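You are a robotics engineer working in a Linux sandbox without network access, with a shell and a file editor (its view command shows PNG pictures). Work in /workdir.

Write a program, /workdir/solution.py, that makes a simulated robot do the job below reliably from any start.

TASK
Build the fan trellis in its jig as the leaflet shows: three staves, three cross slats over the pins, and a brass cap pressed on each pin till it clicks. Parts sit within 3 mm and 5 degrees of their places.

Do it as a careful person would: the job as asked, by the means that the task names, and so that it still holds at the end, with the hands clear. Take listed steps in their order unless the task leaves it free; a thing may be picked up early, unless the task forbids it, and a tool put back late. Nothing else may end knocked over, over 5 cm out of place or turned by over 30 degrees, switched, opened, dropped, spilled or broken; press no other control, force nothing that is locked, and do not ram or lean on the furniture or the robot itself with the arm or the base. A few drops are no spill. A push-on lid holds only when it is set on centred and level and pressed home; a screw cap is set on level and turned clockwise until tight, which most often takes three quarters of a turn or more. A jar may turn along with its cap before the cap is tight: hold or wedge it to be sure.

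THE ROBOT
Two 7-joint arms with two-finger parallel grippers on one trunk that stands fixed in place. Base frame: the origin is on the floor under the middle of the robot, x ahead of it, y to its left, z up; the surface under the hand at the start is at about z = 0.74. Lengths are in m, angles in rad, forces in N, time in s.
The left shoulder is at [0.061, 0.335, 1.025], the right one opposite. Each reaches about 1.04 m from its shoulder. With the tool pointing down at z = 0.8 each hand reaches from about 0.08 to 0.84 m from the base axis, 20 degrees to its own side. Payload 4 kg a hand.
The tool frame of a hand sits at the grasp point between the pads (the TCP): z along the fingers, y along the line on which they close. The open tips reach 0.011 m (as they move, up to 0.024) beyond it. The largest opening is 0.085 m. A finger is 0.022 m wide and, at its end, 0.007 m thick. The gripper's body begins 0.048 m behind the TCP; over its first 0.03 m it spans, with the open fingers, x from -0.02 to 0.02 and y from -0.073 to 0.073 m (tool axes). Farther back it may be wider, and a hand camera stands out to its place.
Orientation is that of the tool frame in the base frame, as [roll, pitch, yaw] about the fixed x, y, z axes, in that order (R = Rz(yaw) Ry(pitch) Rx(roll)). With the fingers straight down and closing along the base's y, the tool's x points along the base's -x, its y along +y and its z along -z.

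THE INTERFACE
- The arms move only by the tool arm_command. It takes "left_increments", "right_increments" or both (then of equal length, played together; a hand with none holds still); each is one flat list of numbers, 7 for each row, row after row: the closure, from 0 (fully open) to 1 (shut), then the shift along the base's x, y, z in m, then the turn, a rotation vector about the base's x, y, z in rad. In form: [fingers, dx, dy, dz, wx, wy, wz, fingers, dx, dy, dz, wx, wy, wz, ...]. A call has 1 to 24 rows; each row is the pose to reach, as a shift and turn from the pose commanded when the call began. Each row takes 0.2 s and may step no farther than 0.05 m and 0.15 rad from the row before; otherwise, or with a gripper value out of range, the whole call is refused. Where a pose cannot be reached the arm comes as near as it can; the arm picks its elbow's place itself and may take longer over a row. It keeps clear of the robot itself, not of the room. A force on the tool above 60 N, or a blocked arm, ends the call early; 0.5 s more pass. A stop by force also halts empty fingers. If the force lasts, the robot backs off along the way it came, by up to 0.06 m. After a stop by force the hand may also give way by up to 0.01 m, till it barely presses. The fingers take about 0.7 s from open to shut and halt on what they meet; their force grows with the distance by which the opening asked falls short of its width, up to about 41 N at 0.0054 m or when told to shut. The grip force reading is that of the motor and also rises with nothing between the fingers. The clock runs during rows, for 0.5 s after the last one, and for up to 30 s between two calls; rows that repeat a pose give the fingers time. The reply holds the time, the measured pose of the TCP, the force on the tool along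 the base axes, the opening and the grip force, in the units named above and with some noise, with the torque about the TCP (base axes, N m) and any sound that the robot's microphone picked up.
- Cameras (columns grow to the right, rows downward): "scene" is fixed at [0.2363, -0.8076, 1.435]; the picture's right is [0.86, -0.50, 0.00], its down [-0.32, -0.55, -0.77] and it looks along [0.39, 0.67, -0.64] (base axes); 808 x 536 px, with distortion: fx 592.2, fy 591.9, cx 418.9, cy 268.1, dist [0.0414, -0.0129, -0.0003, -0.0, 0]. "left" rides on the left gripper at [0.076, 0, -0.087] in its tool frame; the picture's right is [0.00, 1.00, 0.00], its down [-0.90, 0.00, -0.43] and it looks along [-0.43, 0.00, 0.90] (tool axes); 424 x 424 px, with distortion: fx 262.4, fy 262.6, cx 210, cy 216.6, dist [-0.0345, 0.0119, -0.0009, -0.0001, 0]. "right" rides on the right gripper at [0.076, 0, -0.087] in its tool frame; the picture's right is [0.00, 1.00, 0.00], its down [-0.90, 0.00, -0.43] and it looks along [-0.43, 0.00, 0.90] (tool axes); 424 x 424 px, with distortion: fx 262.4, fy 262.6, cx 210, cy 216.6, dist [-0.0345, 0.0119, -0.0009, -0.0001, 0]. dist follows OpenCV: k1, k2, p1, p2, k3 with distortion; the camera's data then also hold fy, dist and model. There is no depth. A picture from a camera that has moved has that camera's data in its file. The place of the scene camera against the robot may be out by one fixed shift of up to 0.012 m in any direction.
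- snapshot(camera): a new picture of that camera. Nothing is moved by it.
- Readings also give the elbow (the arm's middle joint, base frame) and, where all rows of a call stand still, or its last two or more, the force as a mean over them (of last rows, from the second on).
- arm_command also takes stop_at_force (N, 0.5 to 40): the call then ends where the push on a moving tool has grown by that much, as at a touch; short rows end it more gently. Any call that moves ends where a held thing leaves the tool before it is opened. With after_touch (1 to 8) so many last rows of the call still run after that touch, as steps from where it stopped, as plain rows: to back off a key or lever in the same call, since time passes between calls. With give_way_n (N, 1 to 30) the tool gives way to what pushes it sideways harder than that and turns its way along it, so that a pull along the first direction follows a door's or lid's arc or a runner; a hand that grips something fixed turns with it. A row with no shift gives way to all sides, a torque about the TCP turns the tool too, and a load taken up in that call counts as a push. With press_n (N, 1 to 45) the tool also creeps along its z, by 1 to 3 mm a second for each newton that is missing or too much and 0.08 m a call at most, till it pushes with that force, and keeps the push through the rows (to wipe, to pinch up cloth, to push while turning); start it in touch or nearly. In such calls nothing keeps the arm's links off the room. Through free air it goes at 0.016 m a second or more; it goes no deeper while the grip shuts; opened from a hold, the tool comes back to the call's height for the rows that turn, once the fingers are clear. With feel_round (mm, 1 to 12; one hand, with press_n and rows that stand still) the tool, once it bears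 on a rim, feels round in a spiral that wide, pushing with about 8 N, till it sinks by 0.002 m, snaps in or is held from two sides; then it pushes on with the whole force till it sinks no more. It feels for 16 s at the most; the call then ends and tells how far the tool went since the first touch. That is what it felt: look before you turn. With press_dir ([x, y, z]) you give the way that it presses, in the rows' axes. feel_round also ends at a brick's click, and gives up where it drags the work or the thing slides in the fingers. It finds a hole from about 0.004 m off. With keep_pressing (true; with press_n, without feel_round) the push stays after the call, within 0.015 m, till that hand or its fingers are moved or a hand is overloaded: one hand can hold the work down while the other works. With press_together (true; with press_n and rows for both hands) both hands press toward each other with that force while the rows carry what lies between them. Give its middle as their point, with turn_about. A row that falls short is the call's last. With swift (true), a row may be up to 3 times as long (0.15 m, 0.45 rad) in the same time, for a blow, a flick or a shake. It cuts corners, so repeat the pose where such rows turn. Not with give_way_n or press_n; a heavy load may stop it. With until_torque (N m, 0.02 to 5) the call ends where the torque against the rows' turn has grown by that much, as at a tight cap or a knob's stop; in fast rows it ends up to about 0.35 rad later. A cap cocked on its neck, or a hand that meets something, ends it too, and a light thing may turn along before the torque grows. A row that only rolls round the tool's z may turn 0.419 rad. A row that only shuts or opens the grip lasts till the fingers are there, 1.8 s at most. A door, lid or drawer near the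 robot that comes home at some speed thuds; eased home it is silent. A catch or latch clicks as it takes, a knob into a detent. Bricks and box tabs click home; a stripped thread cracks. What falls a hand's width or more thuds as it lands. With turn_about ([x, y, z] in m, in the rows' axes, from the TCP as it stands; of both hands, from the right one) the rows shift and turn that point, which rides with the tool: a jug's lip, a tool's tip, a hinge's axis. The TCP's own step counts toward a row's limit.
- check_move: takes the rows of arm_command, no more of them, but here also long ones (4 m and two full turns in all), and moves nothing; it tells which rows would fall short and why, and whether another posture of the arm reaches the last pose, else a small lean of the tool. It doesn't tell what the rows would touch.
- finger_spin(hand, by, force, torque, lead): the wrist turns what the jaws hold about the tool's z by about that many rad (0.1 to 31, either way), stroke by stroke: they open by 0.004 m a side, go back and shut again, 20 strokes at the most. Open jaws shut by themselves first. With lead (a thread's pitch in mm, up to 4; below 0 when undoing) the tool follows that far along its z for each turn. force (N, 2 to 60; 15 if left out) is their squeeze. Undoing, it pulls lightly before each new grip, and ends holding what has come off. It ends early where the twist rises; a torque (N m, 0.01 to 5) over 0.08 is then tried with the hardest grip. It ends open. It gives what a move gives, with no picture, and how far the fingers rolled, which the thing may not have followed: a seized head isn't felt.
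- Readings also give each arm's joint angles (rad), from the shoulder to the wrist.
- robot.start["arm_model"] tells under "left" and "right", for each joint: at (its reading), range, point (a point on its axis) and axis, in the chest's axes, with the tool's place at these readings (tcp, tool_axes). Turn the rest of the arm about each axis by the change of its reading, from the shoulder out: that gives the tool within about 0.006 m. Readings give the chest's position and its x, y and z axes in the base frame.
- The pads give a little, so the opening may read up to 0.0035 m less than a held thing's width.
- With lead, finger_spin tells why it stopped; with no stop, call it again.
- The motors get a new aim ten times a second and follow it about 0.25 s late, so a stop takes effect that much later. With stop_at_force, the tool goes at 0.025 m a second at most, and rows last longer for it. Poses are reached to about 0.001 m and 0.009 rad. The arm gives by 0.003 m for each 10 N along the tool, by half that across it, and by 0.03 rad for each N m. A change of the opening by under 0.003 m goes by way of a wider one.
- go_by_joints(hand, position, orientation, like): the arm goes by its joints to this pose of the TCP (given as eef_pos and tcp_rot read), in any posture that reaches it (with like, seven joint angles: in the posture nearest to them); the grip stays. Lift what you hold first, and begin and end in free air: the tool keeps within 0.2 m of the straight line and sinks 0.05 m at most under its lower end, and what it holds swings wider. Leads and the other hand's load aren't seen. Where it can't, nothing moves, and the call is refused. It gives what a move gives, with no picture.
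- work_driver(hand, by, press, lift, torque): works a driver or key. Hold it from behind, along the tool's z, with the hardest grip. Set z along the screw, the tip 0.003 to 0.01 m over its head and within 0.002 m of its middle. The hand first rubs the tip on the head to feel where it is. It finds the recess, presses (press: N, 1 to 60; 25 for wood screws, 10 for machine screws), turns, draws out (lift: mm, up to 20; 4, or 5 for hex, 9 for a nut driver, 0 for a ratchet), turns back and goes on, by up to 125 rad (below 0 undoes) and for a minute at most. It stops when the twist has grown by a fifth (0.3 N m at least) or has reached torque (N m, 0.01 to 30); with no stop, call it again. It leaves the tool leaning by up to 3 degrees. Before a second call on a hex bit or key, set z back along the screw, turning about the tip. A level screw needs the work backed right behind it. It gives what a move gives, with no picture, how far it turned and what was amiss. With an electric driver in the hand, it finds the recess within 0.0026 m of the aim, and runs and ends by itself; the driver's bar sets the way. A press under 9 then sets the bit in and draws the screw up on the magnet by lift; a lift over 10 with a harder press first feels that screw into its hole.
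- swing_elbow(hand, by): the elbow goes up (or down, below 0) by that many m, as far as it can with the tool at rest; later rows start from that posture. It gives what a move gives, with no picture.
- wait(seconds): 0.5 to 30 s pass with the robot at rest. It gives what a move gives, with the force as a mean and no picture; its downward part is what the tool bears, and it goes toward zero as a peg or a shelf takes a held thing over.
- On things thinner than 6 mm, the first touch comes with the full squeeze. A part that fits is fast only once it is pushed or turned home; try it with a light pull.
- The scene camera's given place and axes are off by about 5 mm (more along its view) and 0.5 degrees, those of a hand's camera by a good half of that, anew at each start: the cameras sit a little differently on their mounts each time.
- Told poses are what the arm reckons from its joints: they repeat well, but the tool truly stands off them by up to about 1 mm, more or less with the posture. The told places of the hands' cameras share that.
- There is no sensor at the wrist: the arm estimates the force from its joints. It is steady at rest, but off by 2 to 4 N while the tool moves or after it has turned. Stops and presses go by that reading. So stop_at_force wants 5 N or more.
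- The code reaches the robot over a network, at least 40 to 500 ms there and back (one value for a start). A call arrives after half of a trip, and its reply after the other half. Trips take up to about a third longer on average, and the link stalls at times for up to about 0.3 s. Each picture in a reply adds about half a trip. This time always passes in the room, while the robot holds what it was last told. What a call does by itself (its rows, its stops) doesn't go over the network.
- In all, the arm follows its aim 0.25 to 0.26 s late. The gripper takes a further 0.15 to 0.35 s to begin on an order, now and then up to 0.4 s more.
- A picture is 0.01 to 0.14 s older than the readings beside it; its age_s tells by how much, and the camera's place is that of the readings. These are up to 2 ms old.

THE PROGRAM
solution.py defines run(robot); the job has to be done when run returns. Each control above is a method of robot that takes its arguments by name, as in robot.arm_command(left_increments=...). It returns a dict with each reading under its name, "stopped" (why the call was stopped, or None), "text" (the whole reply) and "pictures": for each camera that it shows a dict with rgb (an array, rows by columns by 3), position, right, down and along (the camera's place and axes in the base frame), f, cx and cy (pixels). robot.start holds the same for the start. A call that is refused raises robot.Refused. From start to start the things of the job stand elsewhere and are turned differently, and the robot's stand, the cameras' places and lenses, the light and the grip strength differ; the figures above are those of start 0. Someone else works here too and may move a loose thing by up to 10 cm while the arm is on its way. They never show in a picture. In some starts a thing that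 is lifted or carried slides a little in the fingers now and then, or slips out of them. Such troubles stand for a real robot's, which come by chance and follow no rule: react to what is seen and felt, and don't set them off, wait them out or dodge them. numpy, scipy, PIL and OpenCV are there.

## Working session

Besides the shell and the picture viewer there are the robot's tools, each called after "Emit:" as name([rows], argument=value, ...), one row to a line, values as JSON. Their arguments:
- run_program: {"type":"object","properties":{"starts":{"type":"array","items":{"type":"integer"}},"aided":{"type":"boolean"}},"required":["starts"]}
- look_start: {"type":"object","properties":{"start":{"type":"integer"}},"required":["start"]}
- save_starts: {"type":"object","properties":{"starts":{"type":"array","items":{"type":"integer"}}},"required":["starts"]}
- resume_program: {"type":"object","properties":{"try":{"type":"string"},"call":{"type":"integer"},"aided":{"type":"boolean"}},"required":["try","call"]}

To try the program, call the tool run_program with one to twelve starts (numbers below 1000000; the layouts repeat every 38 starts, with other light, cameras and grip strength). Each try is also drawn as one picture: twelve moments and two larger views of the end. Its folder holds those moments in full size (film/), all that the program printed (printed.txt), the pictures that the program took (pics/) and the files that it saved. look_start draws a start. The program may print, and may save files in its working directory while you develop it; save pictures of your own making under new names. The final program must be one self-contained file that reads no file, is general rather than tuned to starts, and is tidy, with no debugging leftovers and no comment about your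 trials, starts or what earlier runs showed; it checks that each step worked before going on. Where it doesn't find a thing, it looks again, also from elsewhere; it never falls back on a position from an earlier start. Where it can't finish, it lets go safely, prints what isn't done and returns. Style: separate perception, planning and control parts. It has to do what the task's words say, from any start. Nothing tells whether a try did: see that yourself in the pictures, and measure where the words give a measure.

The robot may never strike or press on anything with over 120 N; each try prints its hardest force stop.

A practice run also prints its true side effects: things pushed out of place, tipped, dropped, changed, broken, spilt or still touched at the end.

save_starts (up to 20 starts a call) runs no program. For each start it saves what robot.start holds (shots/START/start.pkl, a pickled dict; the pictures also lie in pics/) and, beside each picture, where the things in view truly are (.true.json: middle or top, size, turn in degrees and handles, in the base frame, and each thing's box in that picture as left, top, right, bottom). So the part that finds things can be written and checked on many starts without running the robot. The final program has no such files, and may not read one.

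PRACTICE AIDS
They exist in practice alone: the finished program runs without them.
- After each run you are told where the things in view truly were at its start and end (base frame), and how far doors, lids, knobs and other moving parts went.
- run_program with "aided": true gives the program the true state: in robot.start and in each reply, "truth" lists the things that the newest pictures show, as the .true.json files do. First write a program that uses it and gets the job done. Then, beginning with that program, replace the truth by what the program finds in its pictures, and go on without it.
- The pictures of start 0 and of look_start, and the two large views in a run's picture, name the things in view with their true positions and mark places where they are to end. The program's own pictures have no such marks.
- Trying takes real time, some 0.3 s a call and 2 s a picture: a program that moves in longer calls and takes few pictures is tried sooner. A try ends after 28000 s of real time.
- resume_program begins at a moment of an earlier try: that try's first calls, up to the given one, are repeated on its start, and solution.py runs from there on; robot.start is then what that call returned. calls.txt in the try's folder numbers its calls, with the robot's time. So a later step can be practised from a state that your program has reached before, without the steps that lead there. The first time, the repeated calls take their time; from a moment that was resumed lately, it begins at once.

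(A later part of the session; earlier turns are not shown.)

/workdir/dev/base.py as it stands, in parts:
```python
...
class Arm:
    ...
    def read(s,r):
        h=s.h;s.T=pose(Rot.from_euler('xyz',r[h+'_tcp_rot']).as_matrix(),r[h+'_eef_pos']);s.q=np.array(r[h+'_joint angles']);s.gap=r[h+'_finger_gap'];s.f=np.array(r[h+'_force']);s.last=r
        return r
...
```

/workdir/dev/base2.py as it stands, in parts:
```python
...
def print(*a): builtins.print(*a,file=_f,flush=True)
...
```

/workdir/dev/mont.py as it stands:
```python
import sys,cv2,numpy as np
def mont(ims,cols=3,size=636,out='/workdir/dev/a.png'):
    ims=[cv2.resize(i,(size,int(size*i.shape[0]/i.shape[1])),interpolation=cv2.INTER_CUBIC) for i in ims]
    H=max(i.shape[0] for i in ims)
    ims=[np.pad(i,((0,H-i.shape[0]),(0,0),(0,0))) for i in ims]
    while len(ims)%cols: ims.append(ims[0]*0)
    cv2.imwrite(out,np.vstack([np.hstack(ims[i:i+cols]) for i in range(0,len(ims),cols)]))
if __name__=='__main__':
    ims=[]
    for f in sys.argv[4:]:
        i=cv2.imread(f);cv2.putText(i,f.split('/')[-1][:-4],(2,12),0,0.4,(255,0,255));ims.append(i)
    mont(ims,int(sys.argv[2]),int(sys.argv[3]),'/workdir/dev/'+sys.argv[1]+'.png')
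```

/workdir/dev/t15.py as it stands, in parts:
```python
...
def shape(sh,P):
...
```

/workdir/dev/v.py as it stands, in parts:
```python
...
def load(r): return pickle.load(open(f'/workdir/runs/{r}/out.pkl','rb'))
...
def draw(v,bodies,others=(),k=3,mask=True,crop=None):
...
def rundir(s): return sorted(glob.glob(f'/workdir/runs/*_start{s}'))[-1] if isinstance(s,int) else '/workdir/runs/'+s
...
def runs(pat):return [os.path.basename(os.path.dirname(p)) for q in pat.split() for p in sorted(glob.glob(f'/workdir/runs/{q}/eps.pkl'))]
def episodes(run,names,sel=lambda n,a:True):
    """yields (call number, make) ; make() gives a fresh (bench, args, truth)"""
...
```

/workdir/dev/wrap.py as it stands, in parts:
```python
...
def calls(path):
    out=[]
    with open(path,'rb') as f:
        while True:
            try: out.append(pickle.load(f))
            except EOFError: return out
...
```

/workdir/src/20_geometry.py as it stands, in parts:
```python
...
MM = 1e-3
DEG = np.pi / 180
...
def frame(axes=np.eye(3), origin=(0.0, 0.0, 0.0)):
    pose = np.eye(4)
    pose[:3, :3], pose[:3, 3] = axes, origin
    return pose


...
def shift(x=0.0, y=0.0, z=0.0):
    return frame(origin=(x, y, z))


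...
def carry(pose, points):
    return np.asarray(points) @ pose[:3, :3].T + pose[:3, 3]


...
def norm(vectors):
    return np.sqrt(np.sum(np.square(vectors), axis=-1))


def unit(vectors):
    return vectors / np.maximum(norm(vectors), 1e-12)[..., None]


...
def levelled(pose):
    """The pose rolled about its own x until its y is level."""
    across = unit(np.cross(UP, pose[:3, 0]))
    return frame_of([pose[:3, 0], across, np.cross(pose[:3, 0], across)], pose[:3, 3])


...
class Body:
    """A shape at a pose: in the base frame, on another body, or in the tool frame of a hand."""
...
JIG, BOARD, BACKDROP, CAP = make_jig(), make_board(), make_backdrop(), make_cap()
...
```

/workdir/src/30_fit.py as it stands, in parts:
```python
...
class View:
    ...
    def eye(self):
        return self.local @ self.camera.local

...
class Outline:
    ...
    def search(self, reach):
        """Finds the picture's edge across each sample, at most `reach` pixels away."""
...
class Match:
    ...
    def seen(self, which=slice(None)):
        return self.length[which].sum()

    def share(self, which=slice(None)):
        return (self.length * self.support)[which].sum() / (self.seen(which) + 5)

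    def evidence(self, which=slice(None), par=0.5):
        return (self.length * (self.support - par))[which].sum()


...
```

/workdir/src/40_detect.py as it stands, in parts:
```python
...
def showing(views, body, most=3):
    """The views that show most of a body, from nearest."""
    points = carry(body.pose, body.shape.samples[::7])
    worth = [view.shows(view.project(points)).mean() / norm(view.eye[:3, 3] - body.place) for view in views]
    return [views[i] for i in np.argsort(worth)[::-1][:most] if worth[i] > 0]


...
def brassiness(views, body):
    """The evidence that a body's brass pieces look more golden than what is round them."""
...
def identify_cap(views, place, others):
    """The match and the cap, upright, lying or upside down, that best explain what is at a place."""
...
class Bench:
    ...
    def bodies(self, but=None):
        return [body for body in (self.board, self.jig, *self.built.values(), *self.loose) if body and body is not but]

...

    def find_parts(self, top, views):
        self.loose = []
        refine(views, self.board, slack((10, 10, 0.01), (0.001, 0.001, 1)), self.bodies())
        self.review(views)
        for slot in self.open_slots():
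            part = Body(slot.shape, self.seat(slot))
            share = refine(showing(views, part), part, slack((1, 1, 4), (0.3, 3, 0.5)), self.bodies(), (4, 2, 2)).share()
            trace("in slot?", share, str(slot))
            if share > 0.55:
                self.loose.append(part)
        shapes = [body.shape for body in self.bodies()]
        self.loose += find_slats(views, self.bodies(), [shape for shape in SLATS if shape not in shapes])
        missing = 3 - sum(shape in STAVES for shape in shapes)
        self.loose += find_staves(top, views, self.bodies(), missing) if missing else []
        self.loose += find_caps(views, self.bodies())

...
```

```bash
cd /workdir && grep -h ' track ' runs/010_*/log.txt | awk '{print int($6*20)/20}' | sort -n | uniq -c | tr '\n' ';'; echo; grep -h ' pin ' runs/010_*/log.txt | grep -v SAY| awk '{print int($4*20)/20}' | sort -n | uniq -c| tr '\n' ';'; echo; grep -h ' load ' runs/010_*/log.txt | grep -v '<cap' | awk '{print $0}' | cut -c1-130 | awk -F'[' '{split($3,a," "); split($4,b," "); if (a[1]>2||a[1]<-2||b[1]>1.5||b[1]<-1.5||b[2]>1.5||b[2]<-1.5||a[5]>2||a[5]<-2) print}'
```

```text
      8 0.45;      8 0.5;      2 0.55;      4 0.6;     17 0.65;     37 0.7;     57 0.75;    102 0.8;     86 0.85;    118 0.9;     45 0.95;
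      4 0.4;      4 0.45;      7 0.5;      8 0.55;     20 0.6;     14 0.65;     10 0.7;      2 0.75;
[175 388s] load 0.75 695 [-0.2 0.2 -1.1 0.0 2.8 0.6] <short e[0.5 -0.7 0.7] t3/2>
[143 314s] load 0.74 630 [-2.2 0.1 0.2 -0.0 -1.2 0.1] <long e[-2.0 0.3 0.2] t1/0>
[172 339s] load 0.76 581 [-0.5 -0.0 -2.1 -0.0 3.0 -0.1] <medium e[-0.6 1.5 -0.2] t3/3>
[196 376s] load 0.72 780 [0.3 -0.1 -0.8 -0.0 1.1 -0.2] <short e[0.6 2.1 -0.8] t1/1>
[232 500s] load 0.76 725 [2.1 -0.0 1.1 0.0 1.3 -0.0] <long e[-1.1 -0.5 1.1] t1/1>
[190 366s] load 0.76 834 [-0.6 -0.0 1.0 -0.0 -0.7 -0.2] <long e[-1.7 0.8 0.3] t1/0>
[258 523s] load 0.70 454 [4.4 0.1 -0.7 -0.0 1.5 -0.2] <long e[-2.6 -3.3 -0.8] t4/2>
[268 543s] load 0.68 426 [11.2 -0.0 4.2 -0.0 2.5 -0.0] <long e[-8.3 -10.7 -7.1] t6/3>
[280 564s] load 0.61 459 [5.3 -0.0 3.2 -0.0 3.1 0.0] <long e[-10.4 -14.5 -8.8] t9/5>
[331 666s] load 0.72 471 [-4.7 0.1 -1.2 -0.0 -1.7 -0.1] <long e[-3.2 -3.6 -1.1] t4/2>
[343 688s] load 0.68 434 [-10.5 -0.1 3.8 0.0 -2.0 -0.2] <long e[-8.0 -10.6 -7.2] t6/3>
[355 710s] load 0.59 479 [-5.5 0.0 3.1 0.0 -2.8 -0.0] <long e[-10.0 -13.7 -8.3] t9/5>
[408 814s] load 0.75 467 [1.5 0.1 -2.9 -0.0 -2.1 -0.2] <long e[-0.7 -0.8 2.2] t2/4>
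[419 834s] load 0.77 475 [6.8 0.0 -0.0 -0.0 -3.6 0.0] <long e[-4.4 -5.5 -1.8] t4/7>
[431 856s] load 0.66 488 [9.9 -0.1 3.1 -0.0 3.4 0.0] <long e[-9.7 -12.3 -6.3] t2/5>
[237 438s] load 0.61 642 [-1.3 -0.1 -4.2 0.0 13.6 0.2] <short e[0.2 0.4 4.4] t14/11>
[154 321s] load 0.76 721 [0.5 0.0 -1.0 -0.0 -2.5 -0.1] <medium e[-0.3 -0.3 0.4] t2/2>
```

```bash
cd /workdir && cat > dev/t20.py <<'E'
# true in-hand offsets at the first aiming look
exec(open('/workdir/dev/v.py').read())
for r in runs(sys.argv[1]):
    o=[];last=-99
    for n,make in episodes(r,'track_load'):
        first=n-last>16;last=n
        if not first:continue
        B,(views,load),T=make();P=views[-1].told@load.local;k=load.shape.name.split()[0]
        c=[t for t in views[-1].truth if k in t['name']]
        if not c:continue
        p=carry(P,[0,0,{'pinned':.009,'notched':.0025}.get(k,0)]);t=min(c,key=lambda t:norm(p-t['centre']))
        d=(t['centre']-p)@levelled(frame(views[-1].told[:3,:3]))[:3,:3]/MM;tl=np.arccos(np.clip(P[2,2],-1,1))/DEG
        if abs(d[0])>1.8 or abs(d[2])>1.8 or abs(tl-t['tilt'])>1.4:o.append(f"{n}:{k[:3]} x{d[0]:.1f} z{d[2]:.1f} t{t['tilt']}/{tl:.0f}")
        else:o.append('.')
    print(r,' '.join(o))
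E
python dev/t20.py "007_* 010_*"
```

```text
007_start0 . 115:pin x1.2 z-4.5 t1/1 135:pin x1.1 z-2.0 t0/0 . 178:med x-0.7 z-4.8 t5/0
007_start1 . 75:pin x-1.4 z-3.1 t0/0 95:pin x-0.3 z-2.2 t0/0 . . . . . . 357:cap x-0.3 z-3.7 t1/1 . .
007_start2 .
007_start3 . . . . . . . . . . . . . . . . . .
010_start0 55:not x-0.1 z-2.4 t0/0 . . 175:sho x-1.0 z-1.6 t2/0 . 263:lon x-0.5 z-2.0 t3/0 . . . . . .
010_start13 . . 120:pin x-0.3 z-2.3 t1/0 . . . . . . . . .
010_start17 . . . 172:med x-1.8 z-1.9 t3/0 196:sho x-1.9 z0.3 t1/0 . . . . . . .
010_start18 . . . . . . . . . . . .
010_start2 . . 104:pin x-0.6 z-1.4 t3/0 . . . . . . . .
010_start20 . . . . . . . . . . . .
010_start28 . 83:pin x0.6 z-3.5 t0/0 . . .
010_start3 . 99:pin x-0.1 z-3.6 t3/2 . . . . . 408:lon x-0.5 z-5.1 t4/2 . . . . . . . . . . .
010_start30 . . . . . . . . . . . 449:cap x2.0 z-0.3 t0/0
010_start4 . . . . . 237:sho x-3.1 z-8.3 t11/0 . . . . . .
010_start5 . . 104:pin x0.2 z-6.9 t2/0 . 154:med x-0.3 z-1.4 t2/0 . . . . . . .
010_start7 . . . . . . . . . . . .
```

```bash
cd /workdir && cat > dev/t21.py <<'E'
# t21 RUN:n ... draws the load fit
exec(open('/workdir/dev/v.py').read())
ims=[]
for a in sys.argv[1:]:
    r,m=a.split(':')
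    for n,make in episodes(r,'track_load',lambda n,a:n==int(m)):
        B,(views,load),T=make()
        for v in views:ims.append(draw(v,[load],B.bodies(),k=2,mask=False)[:,200:650])
mont(ims,len(ims),450)
E
cat dev/mont.py; python dev/t21.py 010_start3:258 010_start3:331
```

```text
import sys,cv2,numpy as np
def mont(ims,cols=3,size=636,out='/workdir/dev/a.png'):
    ims=[cv2.resize(i,(size,int(size*i.shape[0]/i.shape[1])),interpolation=cv2.INTER_CUBIC) for i in ims]
    H=max(i.shape[0] for i in ims)
    ims=[np.pad(i,((0,H-i.shape[0]),(0,0),(0,0))) for i in ims]
    while len(ims)%cols: ims.append(ims[0]*0)
    cv2.imwrite(out,np.vstack([np.hstack(ims[i:i+cols]) for i in range(0,len(ims),cols)]))
if __name__=='__main__':
    ims=[]
    for f in sys.argv[4:]:
        i=cv2.imread(f);cv2.putText(i,f.split('/')[-1][:-4],(2,12),0,0.4,(255,0,255));ims.append(i)
    mont(ims,int(sys.argv[2]),int(sys.argv[3]),'/workdir/dev/'+sys.argv[1]+'.png')
```

View /workdir/dev/a.png

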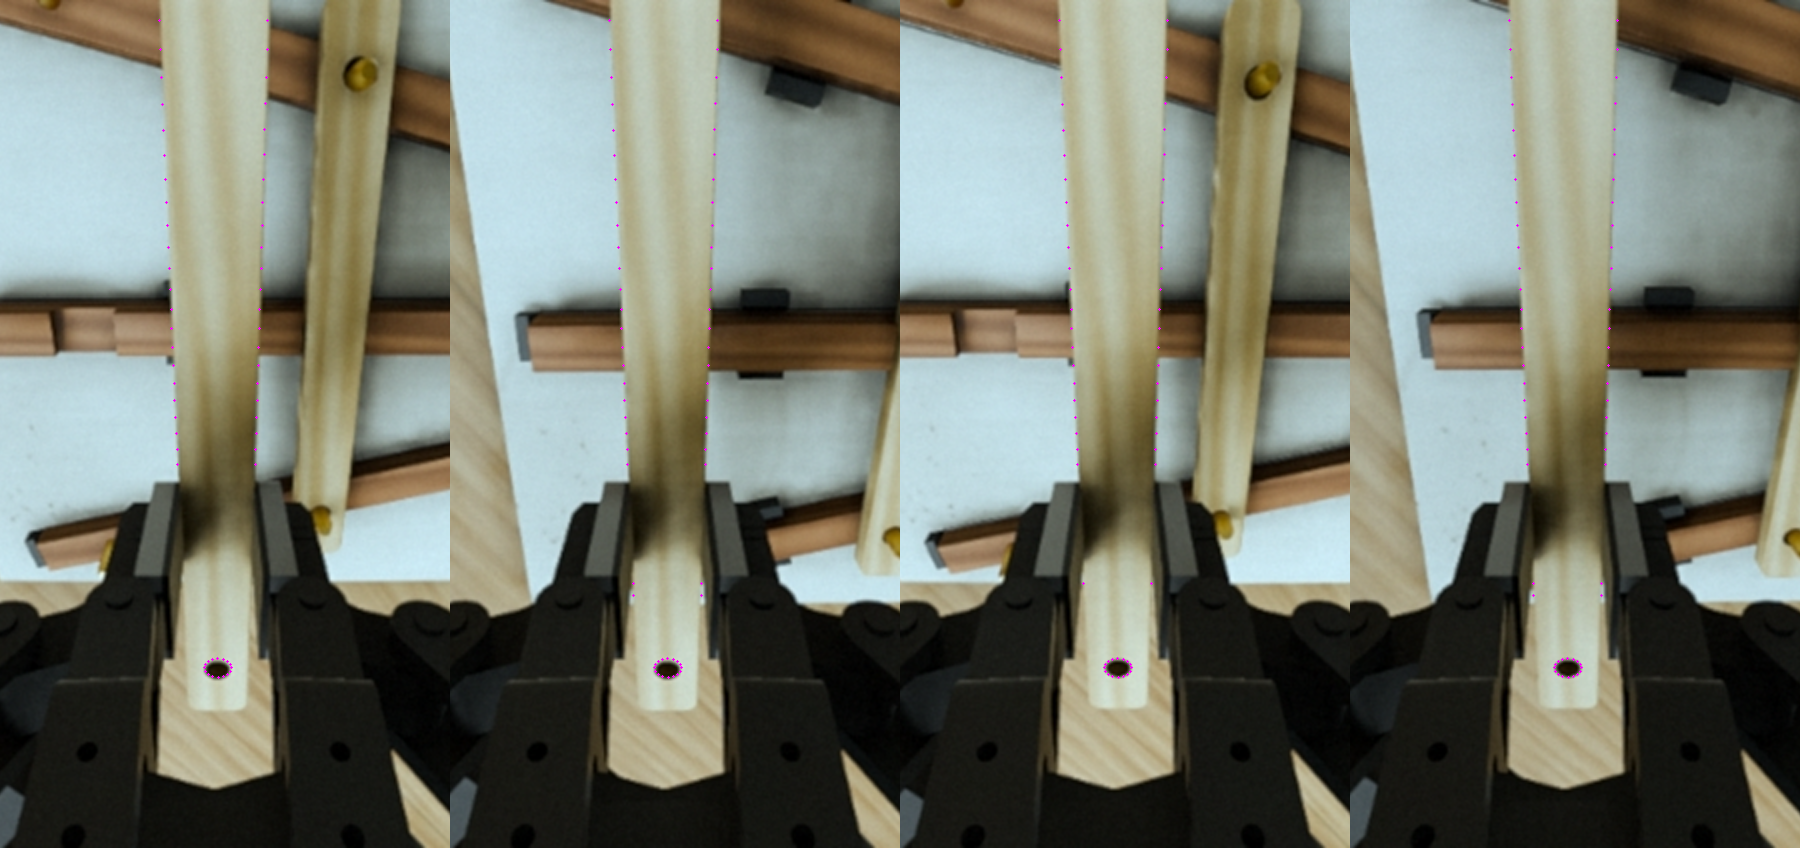

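```bash
cd /workdir && grep ' accept ' runs/010_*/log.txt | sed 's/runs.010_//;s/.log.txt//' | python -c "
import sys,re
n=0
for l in sys.stdin:
    m=re.search(r't(\d+)/(\d+)>',l);s=re.search(r'(\d\.\d+) (\d\.\d+|0) ',l);n+=1
    e=re.search(r'e\[(.*?)\]',l)
    if not m or abs(int(m[1])-int(m[2]))>12 or (s and min(float(s[1]),float(s[2]))<.55) or max(abs(float(x)) for x in e[1].split())>2.3:print(l.strip()[:110])
print(n)"; dev/lg 010_start4 133 148 | grep -v 'slat?' | cut -c1-120; dev/lg 010_start4 237 246; for a in "5 164" "17 205" "7 175" "30 174"; do set -- $a; echo start $1; grep 'slat?' runs/010_start$1/log.txt | grep 'long' | head -3 | cut -c1-120; done
```

```text
start0:[313 649s] accept cap 0.65 0 84.6 <cap NONE [769.4 -189.5 757.7]>
start0:[442 895s] accept cap 0.37 0.44 70.3 <cap NONE [948.5 -409.4 756.7]>
start0:[557 1118s] accept cap 0.24 0.12 63.1 <cap NONE [909.9 -196.4 733.9]>
start0:[592 1188s] accept cap 0.65 0.53 87.3 <cap e[-0.2 -0.4 2.1] t5/0>
start13:[315 658s] accept cap 0.53 0.53 86.5 <cap e[-1.0 -0.3 0.2] t1/0>
start13:[380 778s] accept cap 0.85 0.86 83.1 <cap e[0.2 0.2 2.4] t3/0>
start17:[443 820s] accept cap 0.78 0.70 63 <cap e[1.3 1.4 2.7] t4/0>
start17:[445 825s] accept cap 0.81 0.86 74.3 <cap e[1.4 1.3 2.4] t5/0>
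start18:[312 691s] accept cap 0.58 0 87.8 <cap NONE [484.7 -277.8 748.4]>
start18:[559 1213s] accept cap 0.67 0.67 67.5 <cap e[1.4 -1.2 -0.1] t89/0>
start18:[561 1218s] accept cap 0.60 0.43 86.8 <cap e[1.3 -1.2 0.1] t89/0>
start2:[360 712s] accept cap 0.66 0.65 67.1 <cap e[1.3 -0.9 -0.5] t90/0>
start2:[398 787s] accept cap 0.77 0.57 17.5 <cap NONE [707.9 213.6 766.7]>
start2:[432 856s] accept cap 0.65 0.68 67.1 <cap e[1.1 -1.0 -0.2] t90/0>
start2:[496 976s] accept cap 0.58 0.69 33.9 <cap NONE [708.9 213.8 768.8]>
start2:[529 1034s] accept cap 0.72 0.75 47.5 <cap NONE [521.7 104.8 775.3]>
start2:[563 1104s] accept cap 0.65 0.68 67.3 <cap e[1.1 -1.0 -0.7] t90/0>
start3:[830 1653s] accept cap 0.51 0.49 65.6 <cap e[1.5 -0.2 0.4] t91/90>
start3:[832 1659s] accept cap 0.46 0.33 93.2 <cap e[1.4 -0.3 0.6] t91/90>
start3:[868 1725s] accept cap 0.53 0 93.6 <cap NONE [730.4 -416.5 747.9]>
start3:[1076 2117s] accept cap 0.56 0.46 93.8 <cap e[1.4 0.2 1.4] t91/90>
start30:[174 351s] accept long slat 0.29 0.42 3.59 <long NONE [486.7 -325.8 747.5]>
start4:[276 501s] accept short slat 0.87 0.86 348 <short e[0.6 0.3 -1.4] t0/13>
start7:[175 396s] accept long slat 0.0605 0.0622 2.11 <long NONE [533.3 584.3 734.7]>
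start7:[318 712s] accept cap 0.64 0.51 83.4 <cap e[-0.7 -0.1 1.4] t4/0>
start7:[410 908s] accept cap 0.72 0.68 27.8 <cap NONE [679.6 179.9 765.0]>
start7:[444 986s] accept cap 0.65 0.53 94.8 <cap e[0.8 0.7 1.6] t89/90>
start7:[458 1020s] accept cap 0.61 0.53 81.4 <cap e[0.5 -0.5 1.4] t1/0>
453
[148 293s] SAY short slat: the right arm fell short of its goal
[237 438s] track 0.84 0.80 0.74 <jig e[-0.1 0.6 -0.6] t0/0>
[237 438s] load 0.61 642 [-1.3 -0.1 -4.2 0.0 13.6 0.2] <short e[0.2 0.4 4.4] t14/11>
[243 447s] lowered [-2.4 -1.8 -5.2]
[246 453s] SAY short slat: the right arm fell short of its goal
start 5
[42 94s] slat? 0.83 0.11 0.56 0 4.43 <long NONE [571.4 230.4 758.5]>
[42 94s] slat? 0 0 0 0 0 <long NONE [670.7 319.6 733.9]>
[42 94s] slat? 0.84 0.11 0.22 30.8 -2.20 <long NONE [661.9 249.5 755.9]>
start 17
[42 91s] slat? 0.93 0.84 0.84 28 29.5 <long e[0.5 1.8 0.1] t0/0>
[42 91s] slat? 0.76 0.27 0.12 0 2.78 <long NONE [625.4 305.6 757.1]>
[42 91s] slat? 0.77 0.0251 0.0643 -6.85 -1.24 <long NONE [764.2 215.1 757.0]>
start 7
[42 95s] slat? 0.29 0.28 0.16 -4.40 0 <long NONE [585.5 478.0 738.4]>
[42 95s] slat? 0.41 0.43 0.35 0 0 <long NONE [533.7 590.2 730.7]>
[42 95s] slat? 0 0 0 0 0 <long NONE [508.6 211.8 739.2]>
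start 30
[42 95s] slat? 0 0 0 0 0 <long NONE [682.2 318.3 733.9]>
[42 95s] slat? 0.71 0 0.0589 0 -15.5 <long NONE [660.6 366.2 743.8]>
[42 95s] slat? 0.85 0.66 0 0 5.36 <long NONE [579.2 365.2 758.9]>
```

```bash
cd /workdir && cat > dev/cl.py <<'E'
# cl.py RUN from to : raw calls
exec(open('/workdir/dev/v.py').read())
C=calls(rundir(sys.argv[1])+'/calls.pkl')
for a,b in zip(sys.argv[2::2],sys.argv[3::2]):
  for n in range(int(a),int(b)+1):
    name,kw,r=C[n]
    if name=='snapshot':continue
    h=kw.get('hand') or [k for k in kw if 'incr' in k][0].split('_')[0]
    if isinstance(r,str):print(n,name,{k:np.round(v,2) if k!='hand' else v for k,v in kw.items()},r);continue
    print(n,name[:3],h[0],len(kw.get(h+'_increments',[]))//7,(np.array(r[h+'_eef_pos'])*1e3).round(),np.array(r[h+'_tcp_rot']),'q',np.array(r[h+'_joint angles']),'F',np.array(r[h+'_force']).round(),r['stopped'] or '',r.get('heard') or '',r['text'].split('\n')[0][:150] if 'short' in r['text'] or 'reach' in r['text'] else '')
E
python dev/cl.py 010_start4 144 149 244 247; python dev/cl.py 010_start3 906 909;python dev/cl.py 010_start18 131 134
```

```text
145 arm l 8 [370. 190. 974.] [ 3.14 -0.35 -0.1 ] q [ 0.34 -0.04 -0.2   2.21  0.23  0.65 -0.61] F [-3.  4.  1.]   
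147 arm l 13 [400. 571. 919.] [-3.14 -0.    0.  ] q [-0.35  0.4   0.37  1.82 -0.18  0.95  0.8 ] F [-2.  6.  0.]   
148 arm r 7 [ 371. -463.  974.] [ 3.14 -0.35 -0.1 ] q [-0.59 -0.04 -0.05  2.23 -0.25  0.65  0.62] F [ 1. -1. -2.]   
149 arm r 7 [ 400. -570.  920.] [3.14 0.   0.  ] q [-0.59  0.39  0.03  1.8  -0.01  0.94  0.64] F [-1.  2. -1.]   
244 arm r 1 [539.  28. 790.] [-3.14 -0.39  0.96] q [ 0.23  0.86 -0.53  1.69  0.67  0.38 -0.16] F [ 2. -0. -1.]   
245 arm r 5 [538.  28. 823.] [-3.14 -0.39  0.97] q [ 0.2   0.81 -0.59  1.67  0.63  0.46 -0.12] F [-1.  1. -4.]   
246 arm r 7 [536.  24. 852.] [-3.14 -0.09  1.05] q [ 0.31  0.88 -0.6   1.31  0.5   1.02  0.08] F [-2.  0. -3.]   
247 arm r 18 [ 399. -570.  919.] [-3.14  0.   -0.  ] q [-0.91  0.43 -0.4   1.79  0.2   0.96  0.42] F [-2.  1. -3.]   
906 arm r 8 [ 669. -414.  767.] [-3.14  0.16 -2.71] q [ 0.18  1.02  0.72  1.38 -0.9   0.95 -1.93] F [ 1. -0.  1.]   
907 arm r 1 [ 669. -414.  767.] [-3.14  0.16 -2.71] q [ 0.18  1.02  0.72  1.38 -0.9   0.95 -1.93] F [ 2. -1.  0.]   
908 arm r 19 [ 517. -234.  930.] [ 3.14  0.15 -2.37] q [ 0.71  0.49  0.82  1.77 -0.57  0.98 -2.03] F [ 2. -1. -2.]   
909 go_by_joints {'hand': 'right', 'like': array([-0.1 ,  0.9 ,  0.  ,  1.63, -0.91,  1.61,  2.64]), 'position': array([ 0.43, -0.12,  0.93]), 'orientation': array([ 3.14, -1.24,  2.06])} it found no way there; nothing moved
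131 arm r 7 [708. -61. 858.] [ 3.14 -0.64  1.4 ] q [-0.18  1.11 -0.78  1.09  0.1   0.85  1.19] F [-1.  2. -1.]   
133 arm r 9 [ 524. -160.  929.] [ 3.14 -0.65  1.31] q [-0.67  0.71 -1.    1.86 -0.03  0.58  1.22] F [-1.  1. -2.]   
134 go_by_joints {'hand': 'right', 'like': array([ 0.38,  0.46,  0.  ,  1.9 ,  0.94,  0.78, -1.93]), 'position': array([ 0.56, -0.32,  0.93]), 'orientation': array([ 3.14, -0.65, -0.86])} it found no way there; nothing moved
```

```bash
cd /workdir && cat > dev/t22.py <<'E'
# t22 RUN:n:x:y ... crops of the survey views that show a place
exec(open('/workdir/dev/v.py').read())
ims=[];W=int(os.environ.get('W',180))
for a in sys.argv[1:]:
    r,m,x,y=a.split(':');p=np.array([float(x),float(y),.758])
    for n,make in episodes(r,'find_parts',lambda n,a:n==int(m)):
        B,(_,views),T=make()
        for v in showing(views,Body(CAP,shift(*p)),3):
            im=draw(v,[],k=3,crop=(p,W));cv2.putText(im,f'{r} {v.n}',(5,25),0,.8,(0,0,255),2);ims.append(im)
        while len(ims)%3:ims.append(ims[0]*0)
mont(ims,6 if len(ims)>6 else 3,300)
E
python dev/t22.py 010_start5:42:.703:-.3 010_start7:42:.703:-.3 010_start30:42:.703:-.3 010_start17:205:.753:-.35; grep -c . runs/010_start0/log.txt; grep survey runs/010_start0/log.txt | sed 's/<[a-bd-z][^>]*>//g' | cut -c1-300
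```

```text
317
[42 101s] survey         <cap e[1.5 -1.5 1.4] t0/0> <cap e[1.4 -1.2 1.5] t0/0> <cap e[0.4 -1.4 0.5] t0/0> <cap e[1.0 -1.7 1.6] t0/0> <cap e[0.6 -1.1 1.7] t0/0> <cap NONE [951.7 -398.9 747.5]> <cap e[7.1 -2.6 -0.2] t0/0>
[106 227s] survey         <cap e[1.4 -1.2 1.8] t0/0> <cap e[1.1 -1.5 1.3] t0/0> <cap e[0.4 -1.5 0.6] t0/0> <cap e[0.8 -1.6 1.3] t0/0> <cap e[0.6 -1.1 1.2] t0/0>
[224 470s] survey         <cap e[1.0 -1.1 0.9] t0/0> <cap e[0.3 -1.2 1.0] t0/0> <cap e[1.5 -1.3 0.2] t0/0> <cap e[-0.2 -1.3 1.6] t0/0> <cap e[0.7 -1.1 0.8] t0/0> <cap e[6.8 -3.5 -0.4] t0/0>
[341 698s] survey         <cap e[0.6 -1.0 -0.6] t0/0> <cap e[1.1 -1.5 1.7] t0/0> <cap e[0.1 -1.7 1.6] t0/0> <cap e[0.4 -1.7 1.2] t0/0> <cap e[-0.8 -1.7 1.3] t0/0> <cap NONE [937.5 -412.8 747.5]> <cap e[6.3 -2.3 -0.1] t0/0> <cap NONE [921.1 -369.3 747.4]>
[471 945s] survey         <cap e[0.3 -0.5 0.4] t0/0> <cap e[0.9 -0.1 0.2] t0/0> <cap e[1.4 -1.2 -0.1] t0/0> <cap e[1.4 0.2 -0.1] t0/0> <cap e[0.0 -1.0 0.6] t0/0> <cap e[7.5 -2.8 0.8] t0/0> <cap NONE [905.9 -196.6 747.3]>
[551 1104s] survey         <cap e[0.2 -0.5 0.1] t0/0> <cap e[0.7 -0.1 -0.0] t0/0> <cap e[1.2 -1.1 -0.4] t0/0> <cap e[1.2 0.2 -0.1] t0/0> <cap e[0.1 -0.9 0.9] t0/0> <cap NONE [916.2 -189.6 747.4]> <cap e[7.2 -2.1 0.5] t0/0>
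[585 1169s] survey         <cap e[-0.2 -0.6 -0.4] t0/0> <cap e[0.4 -0.2 -0.9] t0/0> <cap e[0.9 -1.3 -0.6] t0/0> <cap e[0.9 0.1 -1.4] t0/0> <cap e[0.3 -1.5 1.4] t0/0> <cap e[7.1 -1.3 0.6] t0/0> <cap NONE [938.3 -408.9 747.5]> <cap NONE [922.3 -366.2 747.4]>
[665 1328s] survey         <cap e[-0.4 -0.7 -0.0] t0/0> <cap e[0.2 -0.3 -0.1] t0/0> <cap e[0.7 -1.4 -0.4] t0/0> <cap e[0.7 0.1 -0.2] t0/0> <cap e[0.4 -1.2 1.2] t0/0>
[725 1436s] survey         <cap e[1.4 -0.4 0.0] t0/0> <cap e[1.0 -0.0 -0.2] t0/0> <cap e[1.4 -1.1 -0.3] t0/0> <cap e[1.4 0.3 -0.4] t0/0> <cap e[1.4 -0.1 -0.7] t0/0> <cap e[7.7 -2.1 -0.0] t0/0>
```

View /workdir/dev/a.png

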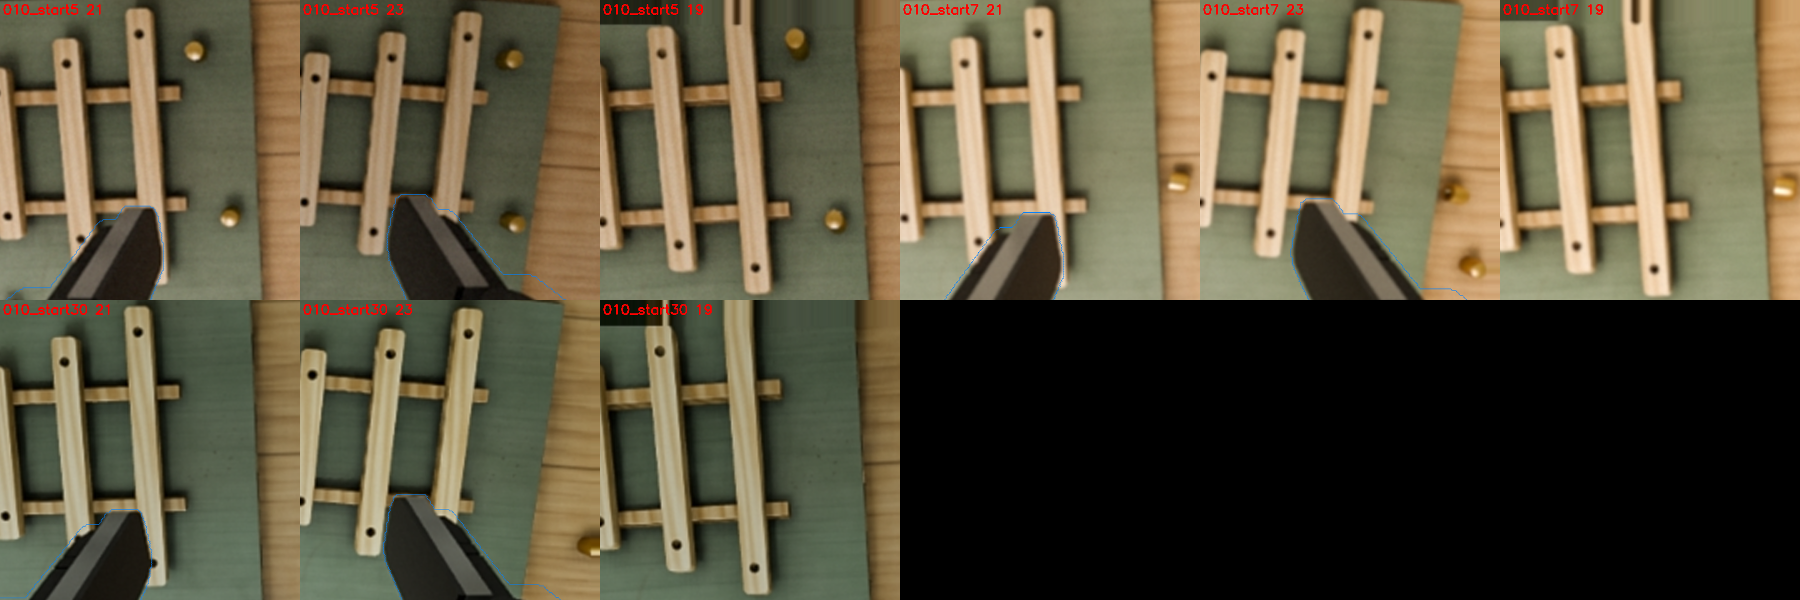

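```bash
cd /workdir && cat > dev/t23.py <<'E'
# cap orientation margins
exec(open('/workdir/dev/v.py').read())
bg=best_guess;R=[]
def best_guess(*a):
    r=bg(*a);R.append(r);return r
out=[]
for r in runs(sys.argv[1])[int(sys.argv[2])::2]:
    for n,make in episodes(r,'identify',lambda n,a:a[1][1]=='cap'):
        B,(views,part),T=make();R.clear();m,b=identify_cap(views,part.place,B.bodies(part))
        c=[t for t in T if 'cap' in t['name'] and norm(b.place-t['centre'])<.008]
        sl=[np.arccos(unit(v.eye[:3,3]-b.place)[2])/DEG for v in views]
        ev=[x.evidence() for x,_ in R];tt=c[0]['tilt'] if c else -1
        print(tt,f'{ev[0]-max(ev[1:]):.0f}',r[4:],n,np.round(ev),f'sh{m.share():.2f} seen{m.seen():.0f} br{brassiness(views,b):.0f}',np.round(sl),flush=True)
E
time (python dev/t23.py "007_* 010_*" 0 > /tmp/a & python dev/t23.py "007_* 010_*" 1 > /tmp/b; wait); sort -n -k1,1 -k2,2 /tmp/a /tmp/b > /tmp/c; awk '$1!=0' /tmp/c; awk '$1==0' /tmp/c | head -12; awk '$1==0' /tmp/c | wc -l;  awk '$1>=0' /tmp/c | grep -o 'br[-0-9]*' | cut -c3- | sort -n | head -5 | xargs; awk '$1>=0' /tmp/c | grep -o 'seen[-0-9]*' | cut -c5- | sort -n | head -5 | xargs;  python dev/cl.py 010_start4 236 243
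```

```text
-1 -40 start2 529 [ -5.  35. -27. -73.] sh0.72 seen144 br45 [ 3. 23. 24.]
-1 -21 start7 410 [ -8.  12. -24. -59.] sh0.72 seen41 br35 [ 8. 25. 23.]
-1 -20 start2 496 [ -5.  15. -16. -55.] sh0.58 seen142 br40 [ 9. 25. 26.]
-1 -19 start2 398 [ -2.  18. -38. -57.] sh0.77 seen50 br38 [11. 24. 25.]
-1 -17 start0 442 [-41. -25. -73. -86.] sh0.37 seen211 br-29 [24. 24. 24.]
-1 -1 start0 557 [-50. -49. -89. -88.] sh0.24 seen191 br-28 [19. 17.  1.]
33 38 start3 273 [ 51.  10.  13. -31.] sh0.70 seen240 br45 [ 4. 26. 27.]
87 -107 start3 975 [ -9.  98. -28. -53.] sh0.87 seen256 br45 [11. 26. 26.]
87 -82 start3 1090 [  5.  87. -18. -47.] sh0.83 seen252 br45 [25. 25. 25.]
87 -48 start3 1164 [ 26.  74.  -2. -17.] sh0.85 seen199 br45 [11. 26. 26.]
88 -74 start18 254 [ -2.  72. -22. -47.] sh0.73 seen294 br-5 [26. 26. 25.]
88 -71 start4 384 [ 19.  90. -21. -26.] sh0.82 seen266 br45 [25. 25. 26.]
90 -81 start4 480 [ 14.  95.  -8. -42.] sh0.82 seen284 br45 [26. 25. 25.]
90 -80 start30 421 [  9.  89. -35. -39.] sh0.83 seen256 br20 [24. 25. 23.]
90 -76 start7 232 [-14.  62. -37. -58.] sh0.73 seen258 br45 [10. 25. 25.]
90 -75 start1 440 [ 22.  97. -14. -32.] sh0.87 seen254 br19 [11. 26. 26.]
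90 -68 start5 558 [ 25.  93. -16. -23.] sh0.85 seen254 br27 [10. 24. 25.]
90 -66 start20 390 [ 14.  80. -23. -32.] sh0.79 seen264 br26 [25. 25. 25.]
90 -65 start5 254 [ -0.  65. -25. -53.] sh0.73 seen259 br-5 [25. 25. 24.]
90 -63 start17 363 [ 19.  82. -21. -25.] sh0.81 seen255 br20 [25. 25. 24.]
90 -59 start1 333 [ 18.  77. -16. -43.] sh0.79 seen249 br45 [ 4. 25. 25.]
90 -57 start3 636 [ 16.  73.  -1. -29.] sh0.74 seen285 br20 [26. 26. 25.]
90 -56 start3 679 [ 10.  66. -23. -29.] sh0.76 seen236 br-0 [ 3. 26. 25.]
90 -49 start7 442 [  6.  56. -30. -38.] sh0.70 seen259 br20 [24. 25. 25.]
90 -42 start3 866 [ 16.  58.  -7. -22.] sh0.77 seen198 br2 [ 3. 26. 20.]
90 -40 start3 1074 [-15.  25. -22. -50.] sh0.61 seen193 br45 [ 3. 27. 27.]
90 -37 start5 538 [ 35.  72. -21. -23.] sh0.77 seen256 br31 [10. 25. 24.]
90 -28 start3 830 [-23.   5. -33. -29.] sh0.51 seen197 br45 [ 3. 26. 25.]
90 -16 start3 902 [ 15.  31. -23. -36.] sh0.64 seen197 br-5 [ 3. 26. 26.]
154 -45 start30 405 [ 71.  30. 116. 107.] sh0.81 seen365 br44 [25. 25. 24.]
180 -37 start4 463 [54. 29. 45. 90.] sh0.81 seen282 br20 [12. 20. 25.]
180 -32 start20 373 [35. -2. -6. 67.] sh0.67 seen366 br45 [26. 26. 25.]
0 -13 start2 360 [22. 35. -4. -9.] sh0.66 seen198 br45 [ 4. 21. 21.]
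0 -12 start2 432 [ 21.  34.   7. -12.] sh0.65 seen199 br45 [ 4. 21. 21.]
0 -8 start2 563 [24. 33.  1. -4.] sh0.65 seen199 br45 [ 4. 21. 21.]
0 -7 start18 559 [30. 37. -3.  1.] sh0.67 seen200 br45 [ 3. 21. 21.]
0 13 start0 732 [ 27.  14. -14. -18.] sh0.62 seen193 br-20 [13. 23. 25.]
0 17 start30 279 [47. 30. -5.  8.] sh0.74 seen185 br25 [11. 21. 25.]
0 21 start13 311 [43. 21. 10. -1.] sh0.72 seen183 br17 [11. 20. 26.]
0 27 start18 379 [61. 34.  1. 18.] sh0.78 seen202 br45 [11. 20. 20.]
0 27 start3 1181 [46. 19. -8.  3.] sh0.74 seen179 br45 [ 3. 25. 25.]
0 28 start3 193 [68. 39. 13. 27.] sh0.83 seen191 br45 [20. 34. 34.]
0 29 start3 507 [69. 39. 17. 33.] sh0.83 seen193 br45 [20. 34. 34.]
0 31 start17 443 [59. 28. 12. 18.] sh0.78 seen201 br45 [11. 21. 21.]
102
-20 -5 -5 -5 -0
179 183 185 191 193
236 arm r 6 [543.  33. 836.] [ 3.14 -0.16  0.98] q [ 0.36  0.85 -0.49  1.37  0.42  0.86  0.06] F [ 0.  1. -1.]   
238 arm r 3 [541.  30. 822.] [ 3.14 -0.39  0.97] q [ 0.21  0.82 -0.59  1.66  0.64  0.46 -0.13] F [-1.  1. -3.]   
239 arm r 2 [540.  31. 820.] [ 3.14 -0.4   0.97] q [ 0.21  0.82 -0.58  1.67  0.65  0.43 -0.14] F [-1.  2.  1.]   
240 arm r 2 [541.  31. 820.] [ 3.14 -0.4   0.97] q [ 0.21  0.81 -0.58  1.68  0.65  0.43 -0.14] F [-1.  2.  5.]   
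241 arm r 2 [541.  31. 820.] [-3.14 -0.4   0.96] q [ 0.2   0.82 -0.58  1.67  0.65  0.43 -0.14] F [-1.  1.  7.]   
242 arm r 2 [541.  31. 820.] [-3.14 -0.4   0.97] q [ 0.2   0.82 -0.59  1.67  0.65  0.45 -0.12] F [1. 1. 9.]   
243 arm r 12 [538.  28. 790.] [-3.14 -0.39  0.96] q [ 0.24  0.86 -0.53  1.69  0.67  0.38 -0.15] F [-2. -1.  5.]   
real	0m50.597s
user	1m17.699s
sys	0m1.152s
```

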